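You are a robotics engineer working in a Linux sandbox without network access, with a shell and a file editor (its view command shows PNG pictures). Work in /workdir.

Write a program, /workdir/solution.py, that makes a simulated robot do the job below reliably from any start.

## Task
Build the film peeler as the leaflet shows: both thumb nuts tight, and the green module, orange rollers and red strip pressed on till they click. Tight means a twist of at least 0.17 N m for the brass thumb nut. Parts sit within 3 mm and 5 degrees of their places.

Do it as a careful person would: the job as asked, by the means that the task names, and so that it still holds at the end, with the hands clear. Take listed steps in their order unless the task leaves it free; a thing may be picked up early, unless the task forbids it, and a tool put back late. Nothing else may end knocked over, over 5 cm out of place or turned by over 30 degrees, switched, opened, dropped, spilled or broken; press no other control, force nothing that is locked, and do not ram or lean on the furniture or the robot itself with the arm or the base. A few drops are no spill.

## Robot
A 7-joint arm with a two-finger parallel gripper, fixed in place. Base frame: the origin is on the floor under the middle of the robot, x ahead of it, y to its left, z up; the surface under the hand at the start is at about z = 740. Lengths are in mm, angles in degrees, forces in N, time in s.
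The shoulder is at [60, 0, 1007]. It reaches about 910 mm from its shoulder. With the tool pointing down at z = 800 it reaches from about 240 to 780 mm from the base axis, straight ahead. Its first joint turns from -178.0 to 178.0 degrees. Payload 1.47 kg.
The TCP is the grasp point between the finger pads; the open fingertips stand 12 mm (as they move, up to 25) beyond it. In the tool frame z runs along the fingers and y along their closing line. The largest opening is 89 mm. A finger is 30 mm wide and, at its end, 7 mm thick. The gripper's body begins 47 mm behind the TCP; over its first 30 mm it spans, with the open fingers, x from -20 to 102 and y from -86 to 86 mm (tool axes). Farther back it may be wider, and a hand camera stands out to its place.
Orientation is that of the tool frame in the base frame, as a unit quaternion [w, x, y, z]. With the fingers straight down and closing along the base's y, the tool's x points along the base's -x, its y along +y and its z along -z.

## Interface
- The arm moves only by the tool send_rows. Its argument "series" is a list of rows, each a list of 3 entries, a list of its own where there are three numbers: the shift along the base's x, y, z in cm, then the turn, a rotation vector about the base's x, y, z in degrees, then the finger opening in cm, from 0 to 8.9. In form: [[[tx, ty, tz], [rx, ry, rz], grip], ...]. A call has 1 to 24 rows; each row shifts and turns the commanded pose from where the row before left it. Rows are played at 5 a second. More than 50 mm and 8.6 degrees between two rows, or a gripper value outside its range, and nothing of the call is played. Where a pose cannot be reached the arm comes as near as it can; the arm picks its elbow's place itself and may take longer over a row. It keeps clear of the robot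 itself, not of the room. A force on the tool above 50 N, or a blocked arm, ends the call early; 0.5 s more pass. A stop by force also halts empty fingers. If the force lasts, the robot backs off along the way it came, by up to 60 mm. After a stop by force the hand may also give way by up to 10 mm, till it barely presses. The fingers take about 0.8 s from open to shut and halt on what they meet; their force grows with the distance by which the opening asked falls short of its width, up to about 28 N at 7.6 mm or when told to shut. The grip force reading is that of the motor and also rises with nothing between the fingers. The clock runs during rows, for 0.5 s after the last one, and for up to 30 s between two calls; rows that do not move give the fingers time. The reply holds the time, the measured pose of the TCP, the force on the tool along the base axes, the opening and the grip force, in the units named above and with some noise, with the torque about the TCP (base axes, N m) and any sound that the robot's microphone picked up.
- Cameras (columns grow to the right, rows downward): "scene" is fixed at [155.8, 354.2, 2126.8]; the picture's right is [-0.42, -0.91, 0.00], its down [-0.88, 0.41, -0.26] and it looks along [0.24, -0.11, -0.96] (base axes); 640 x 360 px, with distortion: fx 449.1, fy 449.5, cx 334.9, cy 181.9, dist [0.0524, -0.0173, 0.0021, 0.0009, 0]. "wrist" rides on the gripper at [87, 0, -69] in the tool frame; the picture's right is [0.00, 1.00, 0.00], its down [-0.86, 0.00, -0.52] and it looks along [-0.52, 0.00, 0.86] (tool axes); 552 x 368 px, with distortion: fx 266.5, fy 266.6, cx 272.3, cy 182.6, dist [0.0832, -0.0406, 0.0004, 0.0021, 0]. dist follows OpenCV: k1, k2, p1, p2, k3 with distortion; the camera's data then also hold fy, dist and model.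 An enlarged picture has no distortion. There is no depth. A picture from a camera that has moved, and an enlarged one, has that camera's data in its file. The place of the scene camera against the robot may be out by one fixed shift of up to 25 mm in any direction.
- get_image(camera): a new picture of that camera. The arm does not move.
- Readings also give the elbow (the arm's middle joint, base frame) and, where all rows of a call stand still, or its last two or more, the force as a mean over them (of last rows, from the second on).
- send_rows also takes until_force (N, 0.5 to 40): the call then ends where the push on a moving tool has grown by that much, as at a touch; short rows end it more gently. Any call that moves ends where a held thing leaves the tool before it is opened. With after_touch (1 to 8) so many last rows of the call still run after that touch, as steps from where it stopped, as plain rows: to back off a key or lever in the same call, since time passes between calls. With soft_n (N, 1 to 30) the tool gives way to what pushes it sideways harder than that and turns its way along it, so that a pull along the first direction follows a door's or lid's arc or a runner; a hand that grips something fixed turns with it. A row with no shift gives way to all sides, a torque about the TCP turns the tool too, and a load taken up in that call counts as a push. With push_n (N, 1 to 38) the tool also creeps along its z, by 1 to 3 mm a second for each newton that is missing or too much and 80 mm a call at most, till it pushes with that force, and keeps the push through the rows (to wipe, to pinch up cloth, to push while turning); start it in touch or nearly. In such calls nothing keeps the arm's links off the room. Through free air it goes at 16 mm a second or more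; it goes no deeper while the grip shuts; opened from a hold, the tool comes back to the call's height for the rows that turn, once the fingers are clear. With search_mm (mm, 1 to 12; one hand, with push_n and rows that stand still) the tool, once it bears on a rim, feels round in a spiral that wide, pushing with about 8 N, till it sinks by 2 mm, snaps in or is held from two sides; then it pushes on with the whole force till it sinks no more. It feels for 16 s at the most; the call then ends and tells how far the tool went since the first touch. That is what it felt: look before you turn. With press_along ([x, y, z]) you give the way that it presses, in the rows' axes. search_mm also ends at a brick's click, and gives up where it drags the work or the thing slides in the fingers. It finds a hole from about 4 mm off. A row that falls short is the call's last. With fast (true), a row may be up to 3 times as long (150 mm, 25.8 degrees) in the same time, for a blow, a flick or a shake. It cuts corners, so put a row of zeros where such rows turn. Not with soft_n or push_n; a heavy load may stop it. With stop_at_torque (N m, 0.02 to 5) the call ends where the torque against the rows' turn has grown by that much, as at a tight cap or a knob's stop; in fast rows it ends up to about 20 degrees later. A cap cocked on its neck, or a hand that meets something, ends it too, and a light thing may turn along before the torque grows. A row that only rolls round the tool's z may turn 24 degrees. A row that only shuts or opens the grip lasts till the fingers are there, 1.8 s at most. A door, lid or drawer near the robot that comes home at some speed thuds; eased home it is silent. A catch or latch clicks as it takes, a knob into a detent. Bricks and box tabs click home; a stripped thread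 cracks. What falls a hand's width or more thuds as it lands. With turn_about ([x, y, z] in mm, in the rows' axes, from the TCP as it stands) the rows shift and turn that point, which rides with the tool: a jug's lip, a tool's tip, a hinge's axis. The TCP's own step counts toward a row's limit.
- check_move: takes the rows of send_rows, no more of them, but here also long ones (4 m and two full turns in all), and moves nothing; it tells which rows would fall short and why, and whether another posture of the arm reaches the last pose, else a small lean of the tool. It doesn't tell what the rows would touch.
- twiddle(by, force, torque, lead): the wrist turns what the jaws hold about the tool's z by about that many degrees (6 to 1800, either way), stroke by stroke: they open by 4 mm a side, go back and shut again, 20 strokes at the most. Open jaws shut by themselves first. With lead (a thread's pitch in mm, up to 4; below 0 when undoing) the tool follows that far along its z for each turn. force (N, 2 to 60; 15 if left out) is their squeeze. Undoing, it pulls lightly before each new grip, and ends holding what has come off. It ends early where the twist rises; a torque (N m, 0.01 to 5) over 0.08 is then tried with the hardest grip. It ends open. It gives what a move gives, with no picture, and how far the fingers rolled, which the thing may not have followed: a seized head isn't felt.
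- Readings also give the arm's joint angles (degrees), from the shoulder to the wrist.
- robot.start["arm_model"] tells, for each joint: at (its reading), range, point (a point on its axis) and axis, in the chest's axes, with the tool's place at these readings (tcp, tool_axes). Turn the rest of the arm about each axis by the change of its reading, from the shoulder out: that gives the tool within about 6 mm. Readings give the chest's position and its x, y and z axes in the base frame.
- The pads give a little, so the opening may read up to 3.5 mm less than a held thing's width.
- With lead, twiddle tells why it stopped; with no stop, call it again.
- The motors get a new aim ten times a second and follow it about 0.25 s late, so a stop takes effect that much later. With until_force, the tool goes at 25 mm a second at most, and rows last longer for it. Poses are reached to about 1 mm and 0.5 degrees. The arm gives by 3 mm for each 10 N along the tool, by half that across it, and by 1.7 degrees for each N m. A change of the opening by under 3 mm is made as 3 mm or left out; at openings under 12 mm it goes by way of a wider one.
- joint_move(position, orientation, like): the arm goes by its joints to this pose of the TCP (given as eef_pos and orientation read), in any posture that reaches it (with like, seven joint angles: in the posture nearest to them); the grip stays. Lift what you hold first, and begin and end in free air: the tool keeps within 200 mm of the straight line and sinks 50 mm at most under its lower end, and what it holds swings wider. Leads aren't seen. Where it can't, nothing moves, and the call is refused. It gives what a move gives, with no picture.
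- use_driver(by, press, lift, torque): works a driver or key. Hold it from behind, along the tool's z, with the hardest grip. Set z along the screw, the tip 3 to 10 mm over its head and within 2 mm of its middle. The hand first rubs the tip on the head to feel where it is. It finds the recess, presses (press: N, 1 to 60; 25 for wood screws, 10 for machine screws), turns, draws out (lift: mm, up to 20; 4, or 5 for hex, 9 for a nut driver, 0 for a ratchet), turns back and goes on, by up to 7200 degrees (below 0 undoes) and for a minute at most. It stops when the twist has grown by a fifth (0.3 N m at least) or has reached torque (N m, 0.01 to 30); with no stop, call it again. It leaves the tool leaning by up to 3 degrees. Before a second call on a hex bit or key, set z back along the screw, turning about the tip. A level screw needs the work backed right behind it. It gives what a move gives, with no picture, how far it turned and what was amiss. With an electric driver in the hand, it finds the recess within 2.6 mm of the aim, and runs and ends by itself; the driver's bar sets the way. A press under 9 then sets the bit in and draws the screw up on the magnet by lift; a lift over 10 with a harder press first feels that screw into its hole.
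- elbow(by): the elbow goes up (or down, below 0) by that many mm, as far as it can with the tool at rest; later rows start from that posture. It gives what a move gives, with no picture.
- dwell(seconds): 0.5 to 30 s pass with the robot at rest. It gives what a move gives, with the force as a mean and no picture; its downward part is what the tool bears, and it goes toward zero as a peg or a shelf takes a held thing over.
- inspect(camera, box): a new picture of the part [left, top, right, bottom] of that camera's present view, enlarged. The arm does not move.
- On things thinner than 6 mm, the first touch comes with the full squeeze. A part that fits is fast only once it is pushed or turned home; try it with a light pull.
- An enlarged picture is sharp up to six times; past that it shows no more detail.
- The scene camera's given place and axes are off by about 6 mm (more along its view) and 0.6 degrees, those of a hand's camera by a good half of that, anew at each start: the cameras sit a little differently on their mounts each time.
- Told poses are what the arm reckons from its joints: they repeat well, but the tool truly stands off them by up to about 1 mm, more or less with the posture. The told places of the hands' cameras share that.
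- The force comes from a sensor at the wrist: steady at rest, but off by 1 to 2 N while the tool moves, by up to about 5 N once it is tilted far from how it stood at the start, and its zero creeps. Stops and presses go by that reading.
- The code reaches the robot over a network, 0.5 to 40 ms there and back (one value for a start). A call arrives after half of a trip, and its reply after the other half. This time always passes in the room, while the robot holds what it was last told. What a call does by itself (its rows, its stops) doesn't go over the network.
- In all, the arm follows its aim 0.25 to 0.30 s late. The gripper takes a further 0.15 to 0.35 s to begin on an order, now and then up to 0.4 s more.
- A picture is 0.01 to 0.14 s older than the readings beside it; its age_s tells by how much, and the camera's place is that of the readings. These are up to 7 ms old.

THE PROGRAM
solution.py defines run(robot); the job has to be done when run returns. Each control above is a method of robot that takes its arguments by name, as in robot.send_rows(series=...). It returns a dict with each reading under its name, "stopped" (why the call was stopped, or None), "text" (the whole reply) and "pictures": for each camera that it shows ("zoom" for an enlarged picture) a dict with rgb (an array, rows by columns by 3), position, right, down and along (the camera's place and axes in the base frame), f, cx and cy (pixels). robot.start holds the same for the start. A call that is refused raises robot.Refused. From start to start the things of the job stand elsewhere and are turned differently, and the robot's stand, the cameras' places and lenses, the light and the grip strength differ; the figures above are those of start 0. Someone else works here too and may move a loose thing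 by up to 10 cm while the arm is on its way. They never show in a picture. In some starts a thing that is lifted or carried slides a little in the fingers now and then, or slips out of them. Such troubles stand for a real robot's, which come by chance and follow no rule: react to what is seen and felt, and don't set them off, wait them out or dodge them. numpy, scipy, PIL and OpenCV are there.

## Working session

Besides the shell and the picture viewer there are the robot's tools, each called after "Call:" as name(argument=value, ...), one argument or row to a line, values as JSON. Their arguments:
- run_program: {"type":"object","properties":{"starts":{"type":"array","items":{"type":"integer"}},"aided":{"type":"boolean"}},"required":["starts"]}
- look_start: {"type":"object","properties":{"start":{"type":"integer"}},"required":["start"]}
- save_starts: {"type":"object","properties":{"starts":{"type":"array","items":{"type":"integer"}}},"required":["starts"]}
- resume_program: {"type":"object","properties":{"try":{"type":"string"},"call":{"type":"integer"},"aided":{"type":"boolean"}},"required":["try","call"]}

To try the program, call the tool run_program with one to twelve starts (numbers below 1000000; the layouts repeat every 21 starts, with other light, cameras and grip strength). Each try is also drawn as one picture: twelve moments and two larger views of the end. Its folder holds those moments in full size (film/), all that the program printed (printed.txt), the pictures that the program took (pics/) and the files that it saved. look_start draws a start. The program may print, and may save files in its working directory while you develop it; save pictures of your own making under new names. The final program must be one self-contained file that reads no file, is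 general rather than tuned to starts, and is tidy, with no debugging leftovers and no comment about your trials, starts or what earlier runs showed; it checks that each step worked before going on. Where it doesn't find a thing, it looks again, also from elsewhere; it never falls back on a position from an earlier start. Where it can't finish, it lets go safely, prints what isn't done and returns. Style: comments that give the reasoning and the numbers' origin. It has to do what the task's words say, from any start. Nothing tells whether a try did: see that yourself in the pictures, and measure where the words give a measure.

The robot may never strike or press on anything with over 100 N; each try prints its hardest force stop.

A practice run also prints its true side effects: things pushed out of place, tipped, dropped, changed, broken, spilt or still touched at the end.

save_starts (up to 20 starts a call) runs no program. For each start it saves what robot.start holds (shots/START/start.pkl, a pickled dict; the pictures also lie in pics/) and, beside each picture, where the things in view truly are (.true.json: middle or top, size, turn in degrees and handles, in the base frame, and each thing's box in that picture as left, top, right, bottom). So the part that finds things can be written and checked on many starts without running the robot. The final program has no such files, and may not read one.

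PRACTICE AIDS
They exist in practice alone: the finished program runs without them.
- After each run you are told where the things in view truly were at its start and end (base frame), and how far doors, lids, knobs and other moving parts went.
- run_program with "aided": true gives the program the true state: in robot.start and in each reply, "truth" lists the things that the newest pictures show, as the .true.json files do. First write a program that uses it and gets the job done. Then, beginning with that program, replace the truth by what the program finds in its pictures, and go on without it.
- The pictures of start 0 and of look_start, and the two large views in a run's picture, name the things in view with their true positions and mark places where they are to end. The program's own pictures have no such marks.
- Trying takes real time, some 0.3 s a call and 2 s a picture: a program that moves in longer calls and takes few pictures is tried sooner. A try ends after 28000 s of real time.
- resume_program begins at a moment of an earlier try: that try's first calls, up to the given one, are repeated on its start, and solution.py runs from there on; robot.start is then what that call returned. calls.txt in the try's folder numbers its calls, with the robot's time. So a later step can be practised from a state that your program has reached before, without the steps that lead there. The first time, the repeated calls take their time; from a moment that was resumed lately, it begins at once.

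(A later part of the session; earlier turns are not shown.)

```bash
cd /workdir; cat src/a_geom.py src/b_parts.py src/c_hand.py
```

```text
import itertools
import re
from contextlib import suppress
from dataclasses import dataclass, replace
from functools import cached_property, lru_cache

import cv2
import numpy as np
from scipy.ndimage import maximum_filter1d
from scipy.optimize import least_squares
from scipy.spatial.transform import Rotation


# ---------------------------------------------------------------------------
# Poses are 4 x 4 matrices; lengths are in mm, angles in degrees.
# ---------------------------------------------------------------------------

def pose(at=(0, 0, 0), rot=None):
    matrix = np.eye(4)
    matrix[:3, 3] = at
    if rot is not None:
        matrix[:3, :3] = rot
    return matrix


def spin(vector):
    """Rotation matrix of a rotation vector in degrees."""
    return cv2.Rodrigues(np.radians(np.asarray(vector, float)))[0]


def turn_of(rot):
    """Rotation vector, in degrees, of a rotation matrix."""
    return Rotation.from_matrix(rot).as_rotvec(degrees=True)


def flat(x, y, z, yaw=0.0):
    return pose((x, y, z), spin((0, 0, yaw)))


def nudge(six):
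    """Pose of a shift and a rotation vector."""
    return pose(six[:3], spin(six[3:]))


def inv(matrix):
    rot = matrix[:3, :3].T
    return pose(-rot @ matrix[:3, 3], rot)


def apply(matrix, points):
    return np.asarray(points, float) @ matrix[:3, :3].T + matrix[:3, 3]


def yaw_of(matrix):
    return np.degrees(np.arctan2(matrix[1, 0], matrix[0, 0]))


def lean_of(matrix):
    """Angle between a pose's z and the z of the frame that it is given in."""
    return np.degrees(np.arccos(np.clip(matrix[2, 2], -1, 1)))


def angle_between(one, other):
    """The turn that leads from one pose to the other."""
    cosine = ((one[:3, :3] * other[:3, :3]).sum() - 1) / 2
    return np.degrees(np.arccos(np.clip(cosine, -1, 1)))


def apart(one, other):
    return norm(one[:3, 3] - other[:3, 3])


def wrap(angle, period=360.0):
    return (angle + period / 2) % period - period / 2


def norm(vector):
    return float(np.linalg.norm(vector))


def unit(vector):
    return vector / max(norm(vector), 1e-9)


# ---------------------------------------------------------------------------
# Shapes: convex solids (what hides and what collides) and edges (what is seen).
# ---------------------------------------------------------------------------

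def rectangle(x, y, width, depth):
    return np.array([[-1, -1], [1, -1], [1, 1], [-1, 1]]) * [width / 2, depth / 2] + [x, y]


def polygon(x, y, radius, sides):
    angles = (np.arange(sides) + 0.5) * 2 * np.pi / sides
    return np.c_[np.cos(angles), np.sin(angles)] * radius + [x, y]


# Directions spread evenly over the sphere, about 15 degrees apart (a Fibonacci spiral).
DIRECTIONS = np.array([spin((0, 0, 137.508 * i)) @ (np.sqrt(1 - z * z), 0, z)
                       for i, z in enumerate(np.linspace(-0.995, 0.995, 200))])


class Solid:
    """A convex outline (counter-clockwise) drawn up from z0 to z1."""

    def __init__(self, outline, z0, z1, colour):
        outline = np.asarray(outline, float)
        self.colour = colour
        self.corners = np.vstack([np.c_[outline, np.full(len(outline), z)] for z in (z0, z1)])
        sides = np.roll(outline, -1, 0) - outline
        outward = np.c_[sides[:, 1], -sides[:, 0]] / np.linalg.norm(sides, axis=1)[:, None]
        self.normals = np.vstack([np.c_[outward, np.zeros(len(outline))], [0, 0, -1], [0, 0, 1]])
        self.offsets = np.r_[(outward * outline).sum(1), -z0, z1]

    def wire(self, step):
        """Points along all edges."""
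        low, high = np.split(self.corners, 2)
        ends = zip(np.vstack([low, high, low]),
                   np.vstack([np.roll(low, 1, 0), np.roll(high, 1, 0), high]))
        return np.vstack([np.linspace(a, b, int(norm(b - a) / step) + 1, endpoint=False)
                          for a, b in ends])

    def gap(self, points):
        """Roughly the points' distances from the solid; below 0 inside."""
        return (points @ self.normals.T - self.offsets).max(1)

    def hides(self, points, eye, margin):
        """Which sight lines from the points to the eye cross the solid, grown by margin."""
        start = points @ self.normals.T - (self.offsets + margin)
        rate = (eye - points) @ self.normals.T
        cut = -start / np.where(np.abs(rate) < 1e-9, 1e-9, rate)
        enter = np.where(rate <= -1e-9, cut, 0).max(1)
        leave = np.where(rate > -1e-9, cut, 1).min(1)
        return enter < leave


class Shape:
    """Solids and edges of one thing; z = 0 is the face that it stands on."""

    def __init__(self, step=2.0):
        self.step = step
        self.solids, self.shafts = [], []
        self.points, self.tangents = np.zeros((0, 3)), np.zeros((0, 3))

    def _add(self, points, tangents):
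        self.points = np.vstack([self.points, points])
        self.tangents = np.vstack([self.tangents, np.broadcast_to(tangents, points.shape)])

    def line(self, a, b, trim=1.0):
        """A straight edge, less trim at both ends, where corners are rounded or blurred."""
        a, b = np.asarray(a, float), np.asarray(b, float)
        length = norm(b - a)
        count = max(1, int((length - 2 * trim) / self.step + 0.63))
        along = trim + (np.arange(count) + 0.5) / count * (length - 2 * trim)
        self._add(a + along[:, None] * (b - a) / length, (b - a) / length)

    def rim(self, outline, z, trim=1.0):
        for a, b in zip(outline, np.roll(outline, -1, 0)):
            self.line([*a, z], [*b, z], trim)

    def circle(self, x, y, radius, *heights):
        count = 12 if radius < 3.7 else 24
        spokes = polygon(0, 0, 1, count)
        for z in heights:
            self._add(np.c_[spokes * radius + [x, y], np.full(count, z)],
                      np.c_[-spokes[:, 1], spokes[:, 0], np.zeros(count)])

    def block(self, outline, z0, z1, colour, rims=(), uprights=False, trim=1.0):
        self.solids.append(Solid(outline, z0, z1, colour))
        for z in rims:
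            self.rim(outline, z, trim)
        if uprights:
            for corner in outline:
                self.line([*corner, z0], [*corner, z1])

    def drum(self, x, y, radius, z0, z1, colour, rims=(), flanks=True):
        self.solids.append(Solid(polygon(x, y, radius, 12), z0, z1, colour))
        self.circle(x, y, radius, *rims)
        if flanks:
            self.shafts.append((x, y, radius, z0, z1))

    def edges(self, eye):
        """Points and tangents of all edges, with the drums' flanks as seen from eye."""
        points, tangents = [self.points], [self.tangents]
        for x, y, radius, z0, z1 in self.shafts:
            distance = norm(eye[:2] - [x, y])
            if distance < 3 * radius:
                continue
            count = max(1, int((z1 - z0) / self.step - 0.37))
            heights = z0 + 1 + (np.arange(count) + 0.5) / count * (z1 - z0 - 2)
            for side in (-1, 1):
                angle = np.arctan2(eye[1] - y, eye[0] - x) + side * np.arccos(radius / distance)
                foot = [x + radius * np.cos(angle), y + radius * np.sin(angle)]
                points.append(np.c_[np.tile(foot, (count, 1)), heights])
                tangents.append(np.tile([0.0, 0.0, 1.0], (count, 1)))
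        return np.vstack(points), np.vstack(tangents)

    def hides(self, points, eye, margin):
        hidden = np.zeros(len(points), bool)
        for solid in self.solids:
            hidden |= solid.hides(points, eye, margin)
        return hidden

    def gap(self, points):
        return min((solid.gap(points).min() for solid in self.solids if len(points)),
                   default=np.inf)

    @cached_property
    def corners(self):
        return np.vstack([solid.corners for solid in self.solids])

    @cached_property
    def wire(self):
        return np.vstack([solid.wire(2 * self.step) for solid in self.solids])

    @cached_property
    def filling(self):
        """Some 40 points spread through the solids, mostly near their faces."""
        random = np.random.default_rng(0)
        volumes = np.array([np.ptp(solid.corners, axis=0).prod() for solid in self.solids])
        chosen = [self.solids[i].corners for i in random.choice(len(volumes), 40, p=volumes / volumes.sum())]
        return np.array([random.dirichlet(np.full(len(c), 1.2 / len(c))) @ c for c in chosen])

    @cached_property
    def aspects(self):
        """For each of DIRECTIONS, 80 edge points that show from there, and their tangents."""
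        table = []
        for eye in 300 * DIRECTIONS:
            points, tangents = self.edges(eye)
            seen = np.flatnonzero(~self.hides(points, eye, -0.3))
            seen = seen[np.linspace(0, len(seen) - 1, 80).astype(int)]
            table.append((points[seen], tangents[seen]))
        return np.array(table).swapaxes(0, 1)

    @cached_property
    def bounds(self):
        return self.corners.min(0), self.corners.max(0)

    @cached_property
    def size(self):
        return self.bounds[1] - self.bounds[0]


def distance(a, b, limit=20.0):
    """The gap between two bodies, each a shape and its pose, as far as it is under limit."""
    gaps = [limit]
    for (one, place), (other, frame) in ((a, b), (b, a)):
        points = apply(inv(frame) @ place, one.wire)
        low, high = other.bounds
        gaps.append(other.gap(points[((points > low - limit) & (points < high + limit)).all(1)]))
    return min(gaps)


# ---------------------------------------------------------------------------
# The peeler. Its frame lies in the middle of the base plate's top, with x from
# lane 1 to lane 4 and y towards the plug. Every part is described in the axes
# that it has once fitted. Sizes were measured in enlarged pictures.
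# ---------------------------------------------------------------------------

PLATE = 16.0                                    # the plate's top above the table
LANES = 36.7 * np.array([-1.5, -0.5, 0.5, 1.5])
POST_Y, PIN_TOP, POST_TOP = 5.55, 56.7, 28.0
STUDS, STUD_Y, STUD_TOP = (-90.0, 90.0), -36.9, 43.7
PLUG_Y, PLUG_TOP = 43.05, 7.0
FRAME_Y, FRAME_TOP = -26.6, 12.0
SHAFT_Y, SHAFT_TOP = 8.0, 34.0


def base_shape():
    shape = Shape(3.0)
    shape.block(rectangle(0, 0, 210, 116), -PLATE, -1, "pale")
    shape.rim(rectangle(0, 0, 211.5, 117.45), -1.15, trim=3)        # the edge is rounded
    for x in LANES:
        shape.drum(x, POST_Y, 8.2, 0, POST_TOP - 8, None, flanks=False)
        shape.drum(x, POST_Y, 7.55, POST_TOP - 8, POST_TOP, None, rims=[POST_TOP], flanks=False)
        shape.drum(x, POST_Y, 2.9, POST_TOP, PIN_TOP - 1.5, None)
    for x in STUDS:
        shape.drum(x, STUD_Y, 2.95, 0, STUD_TOP - 1.5, None)
        shape.circle(np.sign(x) * 96.15, 49.1, 2.9, -0.5)
    plug = np.array([[-15.95, -4.6], [15.95, -4.6], [19.7, 4.6], [-19.7, 4.6]]) + [0, PLUG_Y]
    shape.block(plug, 0, PLUG_TOP, "black", rims=[PLUG_TOP])
    return shape


def module_shape():
    shape = Shape()
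    shape.block(rectangle(0, 0, 49.6, 21.65), 0, 12, "black", rims=[1.5])
    shape.block(rectangle(0, 0, 49.5, 24.35), 12, 14, "green", rims=[14], trim=2)
    shape.block(rectangle(-2.5, 0, 12.9, 10.4), 14, 16, "black", rims=[16])
    shape.drum(14.8, 0, 5.95, 14, 18.75, "brass", rims=[18.75], flanks=False)
    shape.drum(14.8, 0, 5.25, 18.75, 20, "brass", rims=[20], flanks=False)
    shape.drum(-16.8, 2, 3.95, 14, 19.6, None, rims=[19.6], flanks=False)
    return shape


def frame_shape():
    shape = Shape(2.5)
    sides = [-100.6, *(x + side * 9.7 for x in LANES for side in (-1, 1)), 100.6]
    for left, right in zip(sides[::2], sides[1::2]):
        shape.block(rectangle((left + right) / 2, 0, right - left, 43.3), 0, FRAME_TOP, "black")
    for y in (-19.15, 19.15):
        shape.block(rectangle(0, y, 201.2, 5), 0, FRAME_TOP, "black")
    for z in (0.5, FRAME_TOP):
        shape.rim(rectangle(0, 0, 201.2, 43.3), z, trim=4)
        for x in LANES:
            shape.rim(rectangle(x, 0, 19.4, 33.3), z, trim=2)
    for x in (-89.4, 89.4):
        shape.drum(x, -9.5, 8.8, FRAME_TOP, 24, "black", rims=[24])
        shape.circle(x, -9.5, 3.7, 0, 24)
    return shape


def servo_shape():
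    shape = Shape()
    outline = rectangle(0, 0, 17.9, 31.1)
    shape.block(outline, 0, 4.5, "black", rims=[0, 4.5])
    shape.block(outline, 4.5, 23.95, "blue", rims=[23.95], uprights=True)
    for x in (-9, 9):                                               # the labels
        corners = np.c_[np.full(4, x), rectangle(0, 11.6, 24, 10)]
        for a, b in zip(corners, np.roll(corners, -1, 0)):
            shape.line(a, b)
    shape.drum(0, SHAFT_Y, 6.95, 23.95, 27.3, "blue", rims=[27.3])
    shape.drum(0, SHAFT_Y, 2.7, 27.3, SHAFT_TOP, "brass", rims=[SHAFT_TOP])
    return shape


def bar_shape():
    shape = Shape(2.5)
    shape.block(rectangle(0, 0, 197, 13.6), 0, 8, "steel", rims=[0, 8], trim=2)
    for x in (-89.5, 89.5):
        shape.circle(x, 0, 3.7, 0, 8)
    return shape


def nut_shape():
    shape = Shape()
    shape.drum(0, 0, 7.2, 0, 5.1, "brass", rims=[0.3])
    shape.drum(0, 0, 12.2, 5.1, 14, "brass", rims=[5.1, 14])
    shape.circle(0, 0, 3.2, 14)
    shape.circle(0, 0, 3.5, 0)
    return shape


def pinch_shape():
    shape = Shape()
    shape.drum(0, 0, 10, 0, 2, "pale", rims=[0], flanks=False)
    shape.drum(0, 0, 12.9, 2, 11.25, "black", rims=[2, 11.25])
    shape.drum(0, 0, 10, 11.25, 12.1, "pale", rims=[12.1], flanks=False)
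    shape.drum(0, 0, 7.5, 12.1, 21, "pale", rims=[21])
    shape.circle(0, 0, 3.3, 0, 21)
    return shape


def drive_shape():
    shape = Shape()
    shape.drum(0, 0, 10.4, 0, 12.2, "orange", rims=[0.4, 12.2])
    shape.drum(0, 0, 6.95, 12.2, 19.8, "orange", rims=[19.8])
    shape.drum(0, 0, 6.05, 19.8, 21, "orange", rims=[21], flanks=False)
    shape.circle(0, 0, 3.1, 0)
    return shape


def strip_shape():
    shape = Shape(2.5)
    shape.block(rectangle(0, 0, 132.4, 13.9), 0, 10, "red", rims=[0, 10], trim=2)
    for x in LANES:
        shape.circle(x, 0, 3.65, 0)
    return shape


X, Y, Z = np.eye(3)


@dataclass(eq=False)
class Hold:
    """Two opposite faces to grip a part by, in the part's axes."""
    width: float
    at: tuple                   # a point midway between them
    axis: np.ndarray            # the closing line
    slack: float = 5.0          # room left beside each pad when open


@dataclass(eq=False)
class Kind:
    name: str
    shape: Shape
    colour: str                 # the colour that it is found by
    period: float               # it looks the same after this turn; 0 if it is round
    seats: tuple = ()           # where it belongs on the peeler
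    mouth: float = 0.0          # its underside's height where it first meets its pin or pocket
    hold: Hold = None           # for fitting it, from straight above, with the fingertips at "at"
    spares: tuple = ()          # for fetching it from an awkward place or turning it upright
    clicks: bool = False


def along(width, z, axis, end):
    """Holds across a long part, from its middle to either end."""
    return [Hold(width, (x, 0, z), axis) for x in np.linspace(-end, end, 7)]


BASE = Kind("base", base_shape(), "pale", 360)
MODULE = Kind(
    "green module", module_shape(), "green", 360, [(0, PLUG_Y + 0.8, 0)], PLUG_TOP,
    Hold(49.6, (0, 0, 4), X), [Hold(49.6, (0, 0, 9), X), Hold(24.3, (0, 0, 11), Y)], clicks=True)
# Across its width the frame cannot be fitted, as a finger would land on the posts;
# so the fingers go into the two middle pockets and take the web between them.
FRAME = Kind(
    "frame", frame_shape(), "black", 360, [(0, FRAME_Y, 0)], STUD_TOP,
    Hold(17.3, (0, 0, 2.5), X, slack=3),
    along(43.3, 6, Y, 84) + [Hold(17.3, (x, 0, 8), X, slack=3) for x in (0, -36.7, 36.7)])
# The tips stay above the frame, and the shaft faces the camera.
SERVO = Kind(
    "servo", servo_shape(), "blue", 360, [(x, FRAME_Y, 0) for x in LANES], FRAME_TOP,
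    Hold(17.9, (0, 0, 13.5), X, slack=3.5), [Hold(17.9, (0, 0, 13), X), Hold(31.1, (0, 0, 13), Y)])
BAR = Kind(
    "clamp bar", bar_shape(), "steel", 180, [(0, STUD_Y, 24)], STUD_TOP,
    Hold(13.6, (0, 0, 3), Y, slack=3), along(13.6, 4, Y, 84) + along(8, 4, Z, 84))
NUT = Kind(
    "thumb nut", nut_shape(), "brass", 0, [(x, STUD_Y, 32) for x in STUDS], STUD_TOP,
    Hold(24.4, (0, 0, 4), X), [Hold(24.4, (0, 0, 9), X), Hold(14, (0, 0, 7), Z)])
# The rollers are fitted by their hubs, since the fingers find no room between their rims.
PINCH = Kind(
    "pinch roller", pinch_shape(), "black", 0, [(x, POST_Y, POST_TOP) for x in LANES], PIN_TOP,
    Hold(15, (0, 0, 13.6), X, slack=3.5),
    [Hold(25.8, (0, 0, 7), X), Hold(15, (0, 0, 17.5), X), Hold(21, (0, 0, 10.5), Z)])
# Held 3.5 mm off centre, so that the pads' back edges clear the pinch roller.
DRIVE = Kind(
    "orange roller", drive_shape(), "orange", 0,
    [(x, FRAME_Y + SHAFT_Y, 28.8) for x in LANES], SHAFT_TOP,
    Hold(13.9, (0, -3.5, 13.6), X, slack=3.5),
    [Hold(20.8, (0, 0, 7), X), Hold(13.9, (0, 0, 17.5), X), Hold(21, (0, 0, 10.5), Z)], clicks=True)
STRIP = Kind(
    "red strip", strip_shape(), "red", 180, [(0, POST_Y, 50)], PIN_TOP,
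    Hold(13.9, (0, 0, 2.5), Y, slack=3.5), along(13.9, 5, Y, 60) + along(10, 5, Z, 60), clicks=True)
LEAFLET_ORDER = (MODULE, FRAME, SERVO, BAR, NUT, PINCH, DRIVE, STRIP)


@dataclass(eq=False)
class Thing:
    kind: Kind
    pose: np.ndarray
    score: float = 1.0          # how well the pictures bear it out, 0 to 1
    edges: int = 1              # how many edge points that rests on
    all_round: bool = False     # whether it was seen from several sides

    @property
    def evidence(self):
        """Of two attitudes with one outline, the one that also explains the holes has more."""
        return self.score + 0.45 * np.log(self.edges)

    @property
    def body(self):
        return self.kind.shape, self.pose

    @property
    def corners(self):
        return apply(self.pose, self.kind.shape.corners)

    @property
    def middle(self):
        return apply(self.pose, np.mean(self.kind.shape.bounds, axis=0))


def resting_face(kind, down):
    """The face that a part falls on when let go with down (in its own axes) pointing down:
    the one through which the plumb line from its middle leaves it."""
    axes = (X, Y, Z) if kind.period else (unit(down * [1, 1, 0] + 1e-6 * X), Z)
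    face = max(axes, key=lambda axis: abs(axis @ down) / norm(axis * kind.shape.size))
    return face * np.sign(face @ down)


def settled(thing):
    """The thing, turned about its middle till it lies on a face."""
    down, middle = -thing.pose[2, :3], np.mean(thing.kind.shape.bounds, axis=0)
    face = resting_face(thing.kind, down)
    turn = unit(np.cross(face, down)) * np.degrees(np.arccos(min(1, face @ down)))
    if thing.kind is BAR and face[2] > 0:       # it is the same either way up
        return settled(replace(thing, pose=thing.pose @ pose(2 * middle, spin(180 * X))))
    return replace(thing, pose=thing.pose @ pose(middle, spin(turn)) @ pose(-middle))


# ---------------------------------------------------------------------------
# The hand, in the tool's axes, as measured in pictures of it.
# ---------------------------------------------------------------------------

WIDEST = 89.0
PAD = 15.0                                      # half a finger's width
DOWN = np.diag([1.0, -1.0, -1.0])               # fingers down, the camera on the +x side
MOUNT = pose((86.6, 0, -68), np.array(          # the wrist camera's nominal place
    [[0, 1, 0], [-0.8561, 0, -0.5168], [-0.5168, 0, 0.8561]]).T)


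def fingertip(gap):
    """How far the tips stand beyond the TCP: they swing on 55 mm links, from 12 to 25 mm."""
    return np.sqrt(55 ** 2 - (gap / 2 - 9) ** 2) - 30.04


def attitude(heading, tilt=0.0):
    """The tool pointing down, its x along heading, then tipped so that it points that way."""
    return spin((0, 0, heading)) @ spin((0, -tilt, 0)) @ DOWN


def heading_of(tool):
    """Read from the closing line, which tilting leaves level."""
    return np.degrees(np.arctan2(tool[0, 1], -tool[1, 1]))


@lru_cache(maxsize=None)
def finger_shape(gap):
    shape, tip = Shape(), fingertip(gap)
    # Pad, its backing, the knuckle and two steps of the link: width, y from the pad's face, z.
    for width, inner, outer, top, bottom in ((2 * PAD, 0, 7, 38, 0), (18, 0, 14, 38, 7),
                                             (30, 0, 22, 70, 36), (16, 0, 37, 60, 46),
                                             (16, 0, 52, 100, 57)):
        for side in (-1, 1):
            middle = side * (gap / 2 + (inner + outer) / 2)
            shape.block(rectangle(0, middle, width, outer - inner), tip - top, tip - bottom, None)
    return shape


@lru_cache(maxsize=None)
def hand_shape(gap):
    shape = Shape(2.5)
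    shape.solids += finger_shape(gap).solids
    shape.block(rectangle(0, 0, 54, 104), -100, -47, None)      # body
    shape.block(rectangle(0, 0, 80, 110), -190, -100, None)     # body and flange
    shape.block(rectangle(-43, 0, 28, 50), -121, -82, None)     # the box at its back
    shape.block(rectangle(92, 0, 40, 30), -102, -64, None)      # camera
    shape.block(rectangle(55, 0, 50, 12), -130, -85, None)      # camera stalk
    return shape
```

```bash
cd /workdir; cat src/e_arm.py src/f_room.py src/g_grips.py
```

```text
# ---------------------------------------------------------------------------
# The arm. Its lengths are those of robot.start["arm_model"].
# ---------------------------------------------------------------------------

SHOULDER = np.array([60.0, 0.0, 1007.0])
UPPER_ARM, FOREARM = 297.7, 351.2
EASY_REACH, FULL_REACH = 639.0, 646.0           # of the 649 mm that both make when stretched


class Trouble(Exception):
    """A step did not work."""


def bearing(point):
    """The direction from the arm's first axis to a point."""
    return np.degrees(np.arctan2(point[1] - SHOULDER[1], point[0] - SHOULDER[0]))


def roll_of(tool):
    """About what the last joint has to turn, from the camera facing away from the robot."""
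    return wrap(heading_of(tool) - bearing(tool[:3, 3]))


def wrist_of(tool):
    """The wrist lies 247 mm behind the TCP and 76 mm aside, towards the shoulder."""
    ray, axis = tool[:3, 3] - SHOULDER, tool[:3, 2]
    return tool[:3, 3] - 247 * axis - 76 * unit(ray - axis * (ray @ axis))


def stretch_of(tool):
    return norm(wrist_of(tool) - SHOULDER)


def bend_of(tool):
    """About the sixth joint's angle with the elbow up; near and below 0 the wrist flips over."""
    line, span = wrist_of(tool) - SHOULDER, stretch_of(tool)
    cosine = (FOREARM ** 2 + span ** 2 - UPPER_ARM ** 2) / (2 * FOREARM * span)
    angles = np.degrees(np.arccos(np.clip([tool[:3, 2] @ line / span, cosine], -1, 1)))
    return angles[0] - angles[1] - 13           # the forearm's axis is set off by 13 degrees


def in_reach(tool, reach=EASY_REACH):
    """The wrist also keeps 130 mm off the robot's own column, and the last joint 10 degrees
    off its end."""
    line = wrist_of(tool) - SHOULDER
    return norm(line) < reach and norm(line[:2]) > 130 and abs(roll_of(tool)) < 165


def nearer(tool, by):
    return pose(-by * unit((tool[:3, 3] - SHOULDER) * [1, 1, 0])) @ tool


def drawn_in(tool):
    """The pose, brought as much nearer to the robot as it takes to reach it."""
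    return next((nearer(tool, by) for by in range(0, 300, 3)
                 if stretch_of(nearer(tool, by)) < FULL_REACH), tool)


def backed(tool, by):
    return tool @ pose((0, 0, -by))


def raised(place, by):
    return pose((0, 0, by)) @ place


def at_height(place, z):
    return raised(place, z - place[2, 3])


def between(start, goal, shares):
    """Poses on the straight line; the tool turns the way that the last joint allows."""
    swing = roll_of(goal) - roll_of(start) + bearing(goal[:3, 3]) - bearing(start[:3, 3])
    rest = turn_of(spin((0, 0, -swing)) @ goal[:3, :3] @ start[:3, :3].T)
    return [pose(start[:3, 3] + share * (goal - start)[:3, 3],
                 spin((0, 0, share * swing)) @ spin(share * rest) @ start[:3, :3])
            for share in shares]


def swung(start, goal, shares):
    """Poses on an arc round the first axis, on which the arm's posture changes the least."""
    def about(angle):
        return flat(*SHOULDER, angle) @ pose(-SHOULDER)

    turn = bearing(goal[:3, 3]) - bearing(start[:3, 3])
    return [about(share * turn) @ place
            for share, place in zip(shares, between(start, about(-turn) @ goal, shares))]


def steps_for(start, goal, shift, turn):
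    """How many steps of at most shift and turn lead from start to goal."""
    angle = 50 * angle_between(*between(start, goal, (0, 0.02)))
    return max(1, int(np.ceil(max(apart(start, goal) / shift, angle / turn))))


def eased(start, goal, speed):
    """Shares of the way that start and end gently; speed is the longest row."""
    count = steps_for(start, goal, speed / 1.6, 8 / 1.6)
    return (1 - np.cos(np.pi * np.arange(count + 1) / count)) / 2


def straight(start, goal, speed):
    return between(start, goal, eased(start, goal, speed)[1:])


class Arm:
    """Moves the tool, in the frame in which the wrist camera's places are told."""

    def __init__(self, robot):
        self.robot, self.reply = robot, robot.start
        self.camera_error = np.eye(4)
        told = self._picture(robot.start, "wrist").tool
        self.offset = np.array(robot.start["eef_pos"]) - told[:3, 3]
        self.opening = WIDEST
        self.clicks = 0                         # how many have been heard
        self._lost_track()

    @property
    def tool(self):
        w, x, y, z = self.reply["orientation"]
        return pose(self.reply["eef_pos"] - self.offset,
                    Rotation.from_quat([x, y, z, w]).as_matrix())

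    @property
    def gap(self):
        return self.reply["finger_gap"]

    @property
    def is_twisted(self):
        """Rows can leave the elbow hanging sideways or the wrist flipped, with little room left."""
        joints = self.reply["joint angles"]
        return abs(joints[2]) > 55 or abs(joints[4]) > 100 or joints[5] < -25

    def _lost_track(self):
        self.aim, self.readings = self.tool, 1

    def _keep_track(self):
        """Rows count from the commanded pose, which is not told. Readings scatter round it by
        half a millimetre, so it is reckoned from the rows and from the mean of the readings."""
        self.readings = min(self.readings + 1, 8)
        self.aim = between(self.aim, self.tool, [1 / self.readings])[0]

    def _use(self, control, **arguments):
        try:
            self.reply = getattr(self.robot, control)(**arguments)
        except self.robot.Refused as refusal:
            self._lost_track()
            raise Trouble(f"{control} was refused: {refusal}") from None
        self.clicks += bool(re.search("heard.*(snap|click)", self.reply["text"]))

    def call(self, control, **arguments):
        """Uses a control that finds its own end."""
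        self._use(control, **arguments)
        self._lost_track()
        return self.reply

    def play(self, poses, **options):
        """Sends poses as rows; returns whether a touch or the control itself ended them."""
        rows = []
        for goal in poses:
            count = steps_for(self.aim, goal, 48, 8.4)          # a row's limits
            for place in between(self.aim, goal, np.arange(1, count + 1) / count):
                rows.append([((place - self.aim)[:3, 3] / 10).tolist(),
                             turn_of(place[:3, :3] @ self.aim[:3, :3].T).tolist(),
                             self.opening / 10])
                self.aim = place
        for first in range(0, len(rows), 24):
            self._use("send_rows", series=rows[first:first + 24], **options)
            stopped, short = self.reply["stopped"], "out of reach" in self.reply["text"]
            if stopped or short or "push_n" in options:
                self._lost_track()
                if stopped and (not options or "left the tool" in stopped):
                    raise Trouble(f"the arm was {stopped.split(';')[0]}")
                if short and not stopped and apart(self.tool, poses[-1]) > 2:
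                    raise Trouble("the arm fell short")
                return bool(stopped)
        if norm(self.reply["force"]) < 6:
            self._keep_track()
        return False

    def move(self, goal, speed=45.0):
        """Straight through free air."""
        self.play(straight(self.aim, goal, speed))

    def feel(self, goal, force, speed):
        """Goes towards goal until the tool touches something; returns whether it did."""
        count = steps_for(self.aim, goal, speed, 4)
        shares = np.arange(1, count + 1) / count
        return self.play(between(self.aim, goal, shares), until_force=force)

    def push(self, force, **options):
        self.play([self.aim] * 6, push_n=force, **options)

    def grip(self, opening):
        self.opening = float(np.clip(opening, 0, WIDEST))
        self.play([self.aim] * 2)

    def unwind(self, goal):
        """To a pose in free air by the joints, with the elbow up and the wrist straight, which
        leaves the last joint the most room to both sides."""
        x, y, z, w = Rotation.from_matrix(goal[:3, :3]).as_quat()
        like = [bearing(goal[:3, 3]), 10, 0, 100, 0, 70, -roll_of(goal)]
        self.call("joint_move", position=(goal[:3, 3] + self.offset).tolist(),
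                  orientation=[w, x, y, z], like=[float(angle) for angle in like])

    def _picture(self, reply, name):
        return Picture(reply["pictures"][name], self.camera_error, self.gap)

    def picture(self):
        return self._picture(self.robot.get_image(camera="wrist"), "wrist")

    def enlarged(self, picture, points, margin):
        """An enlarged picture of points and margin mm round them, from where picture was taken."""
        corners = picture.pixels(points)
        low, high = np.clip([corners.min(0), corners.max(0)], 0, picture.size)
        wanted = (high - low + 2 * margin * picture.scale(points.mean(0))) / picture.size
        size = picture.size * np.clip(wanted.max(), 1 / 6, 1)       # sharp up to six times
        corner = np.clip((low + high - size) / 2, 0, picture.size - size)
        box = [int(value) for value in (*corner, *(corner + size))]
        return self._picture(self.robot.inspect(camera="wrist", box=box), "zoom")


WRIST = Shape(8.0)
WRIST.drum(0, 0, 110, -45, 45, None)            # its housing, 90 mm thick, juts out to one side


# ---------------------------------------------------------------------------
# What is known of the table: the peeler, the loose parts and the free space.
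# ---------------------------------------------------------------------------

LEAFLET_REACH, BENCH_REACH = 330.0, 560.0       # how far they extend to either side of the base


class Room:
    def __init__(self, base, tint):
        self.base, self.tint = base, tint
        self.level = base.pose[2, 3] - PLATE
        self.fitted, self.loose = [], []        # the poses of fitted parts are on the base
        self.views = []                         # pictures, with their pixels of bare table
        self.failures = []                      # the tool's poses in grips that did not work

    def peeler_at(self, base):
        return [base] + [Thing(part.kind, base.pose @ part.pose) for part in self.fitted]

    @property
    def peeler(self):
        return self.peeler_at(self.base)

    @property
    def things(self):
        return self.peeler + self.loose

    def vacant(self, kind):
        return [flat(*seat) for seat in kind.seats
                if not any(part.kind is kind and apart(part.pose, flat(*seat)) < 1 for part in self.fitted)]

    def loose_of(self, kind):
        return [thing for thing in self.loose if thing.kind is kind]

    def on_the_bench(self, point):
        """The parts lie round the base; things farther off belong to other work."""
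        x, y, _ = apply(inv(self.base.pose), point)
        return abs(x) < BENCH_REACH and y < 450 and point[0] > 265

    def on_the_peeler(self, point):
        x, y, _ = apply(inv(self.base.pose), point)
        return abs(x) < 112 and abs(y) < 65

    def stands(self, thing):
        """Whether a part stands upright on the table, as all do at first."""
        return lean_of(thing.pose) < 1 and abs(thing.pose[2, 3] - self.level) < 0.5

    def forget(self, thing):
        self.loose = [other for other in self.loose if other is not thing]

    def update(self, picture):
        """Strikes off the parts that have gone and enters those that stand in the picture."""
        picture.sort_colours(self.tint, self.level)
        self.strike_off(picture)
        for kind in LEAFLET_ORDER:
            for thing in detect(picture, kind, self.level):
                # Lifted a little, so that two flat things do not merely touch with their faces.
                lifted = kind.shape, raised(thing.pose, 2)
                rivals = [other for other in self.things if distance(lifted, other.body) < -1
                          or norm(thing.middle - other.middle) < 12]
                # Of two readings of one place the newer holds, unless it is clearly the worse.
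                if self.on_the_bench(thing.middle) and all(
                        other in self.loose and not other.all_round
                        and thing.score > other.score - 0.1 for other in rivals):
                    self.loose = [other for other in self.loose if other not in rivals] + [thing]

    def strike_off(self, picture):
        """Forgets the parts in whose place the picture shows bare table."""
        for thing in self.loose:
            area = (picture.paint(thing.body) > 0) & picture.open_view
            if (picture.shows(picture.pixels(thing.corners)).mean() > 0.45
                    and area.sum() > 30 and picture.colours["table"][area].mean() > 0.75):
                self.forget(thing)

    def enter(self, thing):
        """Notes a part that was found. One that needs no push or turn may have fallen into place."""
        kind = thing.kind
        for seat in self.vacant(kind) if not kind.clicks and kind is not NUT else ():
            if alike(thing, Thing(kind, self.base.pose @ seat), 2.5, 4):
                return self.fitted.append(Thing(kind, seat))
        self.loose.append(thing)

    def strangers(self, picture, kind):
        """Where patches of a part's colour lie that no known thing accounts for."""
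        patch = unexplained(picture, self.things)[kind.colour]
        scale = picture.scale(picture.onto(picture.centre[None], self.level)[0])
        patch = grow(shrink(patch, 1), 1 + 3 * scale)           # drops specks, joins pieces
        spots = []
        for contour in cv2.findContours(patch.astype(np.uint8), cv2.RETR_EXTERNAL,
                                        cv2.CHAIN_APPROX_NONE)[0]:
            middle = np.array([cv2.minAreaRect(contour)[0]])
            spot = picture.onto(middle, self.level + PLATE + 20)[0]
            if not self.on_the_peeler(spot):
                spot = picture.onto(middle, self.level + 10)[0]
            # Where the table never showed bare, the patch is of something that was always there.
            if (cv2.contourArea(contour) > 130 * scale ** 2 and self.on_the_bench(spot)
                    and self.is_free(spot[None])):
                spots.append(spot)
        return spots

    def follow_base(self, picture):
        """Finds the base anew if it is no longer where it was."""
        def fitted(place, reach):
            base = Thing(BASE, place)
            return fit([picture], base, LYING, reach, self.peeler_at(base)[1:])

        if fitted(self.base.pose, 2).score < 0.5:
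            places = [self.base.pose, *itertools.chain(*guesses(picture, BASE, self.level))]
            best = max((fitted(place, 10) for place in places), key=lambda base: base.score)
            self.base = best if best.score > 0.6 else self.base

    def carve(self, picture):
        """A sight line that ends on the table or on a known part runs through free space."""
        known = grow(picture.paint(*(thing.body for thing in self.things)) > 0, 6)
        bare = picture.colours["table"] | known & picture.open_view
        self.views.append((picture, shrink(cv2.medianBlur(bare.astype(np.uint8), 5) > 0, 3)))

    def is_free(self, points):
        """Whether points keep off all that is no part: leaflet, wall and other people's work."""
        aside = np.abs(apply(inv(self.base.pose), points)[:, 0])
        height = np.maximum(points[:, 2] - self.level, 0)
        # Beside the leaflet nothing on the bench is taller than a reel of 115 mm.
        doubtful = (aside < LEAFLET_REACH) | (aside > BENCH_REACH) | (height < 130)
        # Nothing overhangs, so a point is free if a place under it is. The leaflet even leans
        # back, by 30 degrees, of which 24 are relied on.
        for top, lean in ((90, 0), (0, 0.45 * (aside < LEAFLET_REACH))):
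            # The floor is no obstacle; the table's front strip stands in for it.
            under = np.c_[np.maximum(points[:, 0] - lean * height, 360), points[:, 1],
                          self.level + np.minimum(height, top)]
            for picture, bare in self.views:
                index = np.flatnonzero(doubtful & (under[:, 2] < picture.eye[2] - 30))
                pixels = picture.pixels(under[index])
                seen = picture.shows(pixels)
                doubtful[index[seen]] = ~bare[tuple(pixels[seen].round().astype(int).T[::-1])]
                if not doubtful.any():
                    return True
        return False

    def hand(self, tool, gap):
        """The bodies of the hand and, where a tilted tool brings it low, of the wrist."""
        hand, wrist = [(hand_shape(round(gap)), tool)], wrist_of(tool)
        return hand + [(WRIST, pose(wrist))] if wrist[2] < self.level + 140 else hand

    def clearance(self, bodies, but=None, enough=-np.inf):
        """How near bodies come to the known things, up to 20 mm; 0 outside the free space.
        The answer is final as soon as it is under enough."""
        least, things = 20.0, [thing for thing in self.things if thing is not but]
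        for shape, place in bodies:
            corners = apply(place, shape.corners)
            low, high = corners.min(0) - 20, corners.max(0) + 20
            for thing in things:
                if (thing.corners.min(0) < high).all() and (thing.corners.max(0) > low).all():
                    least = min(least, distance((shape, place), thing.body, max(least, 1.0)))
                    if least < enough:
                        return least
            if not self.is_free(apply(place, shape.wire[::3])):
                return min(least, 0.0)
        return least


# ---------------------------------------------------------------------------
# Choosing a grip. Costs are in rough units of risk: 10 degrees of tilt make one.
# ---------------------------------------------------------------------------

STAND_OFF = 100.0       # from this far back along the tool the part shows whole, above the fingers
TILTS = range(-30, 61, 10)              # beyond these the camera or the wrist meets the table
SKEWS = (0, -20, 20, -40, 40, -55, 55)  # the fingers turn a flat-sided part straight as they shut
PAD_PLACES = (0, -6, 6, -10, 10, -13, 13)


@dataclass
class Grip:
    thing: Thing
    hold: Hold
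    tool: np.ndarray        # where the fingers shut
    opening: int
    in_hand: np.ndarray     # the part in the tool's axes once they have
    cost: float
    ending: float = 0.0     # the tool's tilt for setting the part down
    turns_left: int = 0     # the quarter turns that it then still needs to stand upright

    @property
    def fits(self):
        return self.hold is self.thing.kind.hold

    def clearance(self, room):
        """The least room that the hand has on its way in; 0 where it cannot go."""
        hand, thing = room.hand(self.tool, self.opening), self.thing
        shut = finger_shape(round(self.hold.width + 2)), np.eye(4)
        if (lowest(hand) < room.level + 1 or distance(hand[0], thing.body, 2) < 1
                or distance(shut, (thing.kind.shape, self.in_hand), 2) < 0):
            return 0.0
        least = 20.0
        for back in (0, 20, 50, STAND_OFF):
            hand = room.hand(backed(self.tool, back), self.opening)
            least = min(least, room.clearance(hand, but=thing, enough=1))
            if least < 1:
                return 0.0
        straightened = self.tool @ self.in_hand
        if not self.fits and angle_between(straightened, thing.pose) > 1:
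            sweep = between(thing.pose, straightened, (0.3, 0.65, 1))
            least = min(least, room.clearance([(thing.kind.shape, place) for place in sweep], thing))
        return least


def lowest(bodies):
    return min(apply(place, shape.corners)[:, 2].min() for shape, place in bodies)


def facing_down(at, line):
    """The pose with y along a closing line and z as nearly down as that allows."""
    across = unit(np.cross(line, -Z))
    return pose(at, np.c_[across, line, np.cross(across, line)])


def posture_cost(tool, reach, present):
    """What speaks against a pose of the arm; present is the tool's pose if it is already near."""
    ends = tool, backed(tool, STAND_OFF)
    if not all(in_reach(end, reach) for end in ends):
        return np.inf
    turn = abs(roll_of(tool)) / 60 if present is None else angle_between(tool, present) / 20
    return turn + max(0, stretch_of(tool) - EASY_REACH) + max(0, 10 - bend_of(ends[1])) / 12


def fitting_grips(thing, present):
    kind, hold = thing.kind, thing.kind.hold
    in_hand = inv(backed(facing_down(hold.at, hold.axis), fingertip(hold.width)))
    for turn in np.arange(0, 360, kind.period or 15) if lean_of(thing.pose) < 1 else ():
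        tool = thing.pose @ flat(0, 0, 0, turn) @ inv(in_hand)
        yield Grip(thing, hold, tool, round(hold.width + 2 * hold.slack), in_hand,
                   posture_cost(tool, EASY_REACH, present))


def closing_lines(thing):
    """The spare holds whose closing line is within 33 degrees of level, each with its pose."""
    level_turn = np.degrees(np.arctan2(-thing.pose[2, 0], thing.pose[2, 1]))
    floor, top = np.sort(thing.corners[:, 2])[[0, -1]]
    for hold in thing.kind.spares:
        at = apply(thing.pose, hold.at)
        at[2] = max(at[2], min(floor + 7, top - 2.5))       # on flat parts the pads need height
        all_round = not thing.kind.period and hold.axis is not Z
        for turn in level_turn + np.arange(0, 180, 15) if all_round else (0,):
            line = thing.pose[:3, :3] @ spin(turn * Z) @ hold.axis
            for side in (1, -1) if abs(line[2]) < 0.55 else ():
                yield hold, facing_down(at, side * line)


def turns_left(kind, face):
    """A part on its side is one quarter turn from upright if it can be held by the axis of that
    turn; if not, or upside down, it has to be stood on another side first."""
    if abs(face[2]) > 0.5:
        return 0 if face[2] < 0 or kind is BAR else 2
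    usable = not kind.period or any(abs(hold.axis @ np.cross(face, Z)) > 0.5 for hold in kind.spares)
    return 1 if usable else 2


def fetching_grips(thing, present):
    """Grips to bring a part to a better place, turned as far towards upright as can be."""
    kind, floor = thing.kind, thing.corners[:, 2].min()
    downs = np.array([-attitude(0, tilt)[2] for tilt in TILTS])     # in the tool's axes
    for (hold, frame), tilt in itertools.product(closing_lines(thing), TILTS):
        tilted, tip = pose(rot=spin(tilt * Y)), fingertip(hold.width)
        fingers = finger_shape(round(hold.width)).corners
        # For each tilt of setting it down: how the part would come to lie, and how far it tips.
        plumbs = downs @ (inv(frame @ tilted) @ thing.pose)[:3, :3]
        faces = [resting_face(kind, plumb) for plumb in plumbs]
        lefts = np.array([turns_left(kind, face) for face in faces])
        tipping = np.degrees(np.arccos(np.minimum(1, (plumbs * faces).sum(1))))
        for skew in SKEWS if kind.period and lean_of(thing.pose) < 1 else (0,):
            slant = np.radians(abs(skew))
            opening = round((hold.width + 24 * np.sin(slant)) / np.cos(slant) + 2 * hold.slack)
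            skewed = frame @ flat(0, 0, 0, skew) @ tilted
            if opening > WIDEST or not in_reach(backed(skewed, tip), FULL_REACH + 25):
                continue
            for place in PAD_PLACES:
                # As deep as the support allows, less 2 mm; or shallow, if there is no room.
                pad = pose((-place, 0, -tip))
                deepest = (apply(skewed @ pad, fingers)[:, 2].min() - floor - 2) / -skewed[2, 2]
                for depth in {min(deepest, 10), min(deepest, 3)} if deepest > 1.2 else ():
                    tool = skewed @ backed(pad, -depth)
                    in_hand = inv(frame @ tilted @ backed(pad, -depth)) @ thing.pose
                    drops = np.maximum(0, 2 + (fingers @ downs.T).max(0)
                                       - (apply(in_hand, kind.shape.corners) @ downs.T).max(0))
                    endings = 15 * lefts + tipping / 8 + drops / 2
                    best = endings.argmin()
                    cost = (posture_cost(tool, FULL_REACH, present) + endings[best] + abs(tilt) / 10
                            + abs(skew) / 8 + 6 * abs(frame[2, 1]) + abs(hold.at[0]) / 20
                            + 5 / min(depth, PAD - abs(place), 6))
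                    for less in (0, round(2 * hold.slack) - 5):     # or with only 2.5 mm a side
                        yield Grip(thing, hold, tool, opening - less, in_hand, cost + less,
                                   TILTS[best], lefts[best])


def best_grip(room, grips):
    """The cheapest grip, counting in a lack of room and failures at the same place."""
    best, least = None, np.inf
    for grip in sorted(grips, key=lambda grip: grip.cost):
        cost = grip.cost + 8 * sum(apart(grip.tool, tool) < 12 and angle_between(grip.tool, tool) < 25
                                   for tool in room.failures)
        if grip.cost >= least:
            break
        clearance = grip.clearance(room) if cost < least else 0
        cost += 0.7 * max(0, 8 - clearance) + 4 * (clearance < 2.5)
        if clearance >= 1 and cost < least:
            best, least = grip, cost
    return best if least < (12 if best and best.fits else np.inf) else None


def plan_grip(room, thing, present=None):
    """The grip for fitting the part, or else one to fetch it."""
    return (best_grip(room, fitting_grips(thing, present))
            or best_grip(room, fetching_grips(thing, present)))


def resting_place(room, grip, near):
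    """The tool's pose for setting a part down where the next grip has room, and how it lies then."""
    kind, fallback = grip.thing.kind, None
    spots = [np.array([x, y]) for x in range(400, 741, 30)
             for y in room.base.pose[1, 3] + np.arange(-390, 391, 30)]
    spots = sorted((spot for spot in spots if 400 < norm(spot - SHOULDER[:2]) < 680),
                   key=lambda spot: norm(spot - near[:2]))
    # A part that is still to be turned is laid crosswise, where the tool can tilt the farthest.
    rolls = (80, -80, 50, -50, 0) if grip.turns_left else (0, 35, -35, 70, -70, 100, -100)
    tries = 12
    for spot, roll in itertools.product(spots, rolls):
        tool = pose(rot=attitude(bearing(spot) + roll, grip.ending))
        part = Thing(kind, tool @ grip.in_hand)
        height = min(lowest([part.body]), lowest([(hand_shape(round(grip.hold.width)), tool)]) - 2)
        tool[:3, 3] = *(spot - part.middle[:2]), room.level - height
        there = settled(Thing(kind, tool @ grip.in_hand))
        there.pose = raised(there.pose, room.level - lowest([there.body]))
        hands = [body for back in (0, 45) for body in room.hand(backed(tool, back), grip.opening)]
        if (not in_reach(tool) or bend_of(tool) < 10
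                or room.clearance([there.body], grip.thing, 15) < 15
                or room.clearance(hands, grip.thing, 6) < 6):
            continue
        fallback = fallback or (tool, there)
        if grip.turns_left and tries:
            following, tries = best_grip(room, fetching_grips(there, None)), tries - 1
            if following and following.turns_left < grip.turns_left:
                return tool, there
        elif best_grip(room, fitting_grips(there, None)):
            return tool, there
    if not fallback:
        raise Trouble(f"there is no room to set the {kind.name} down")
    return fallback
```

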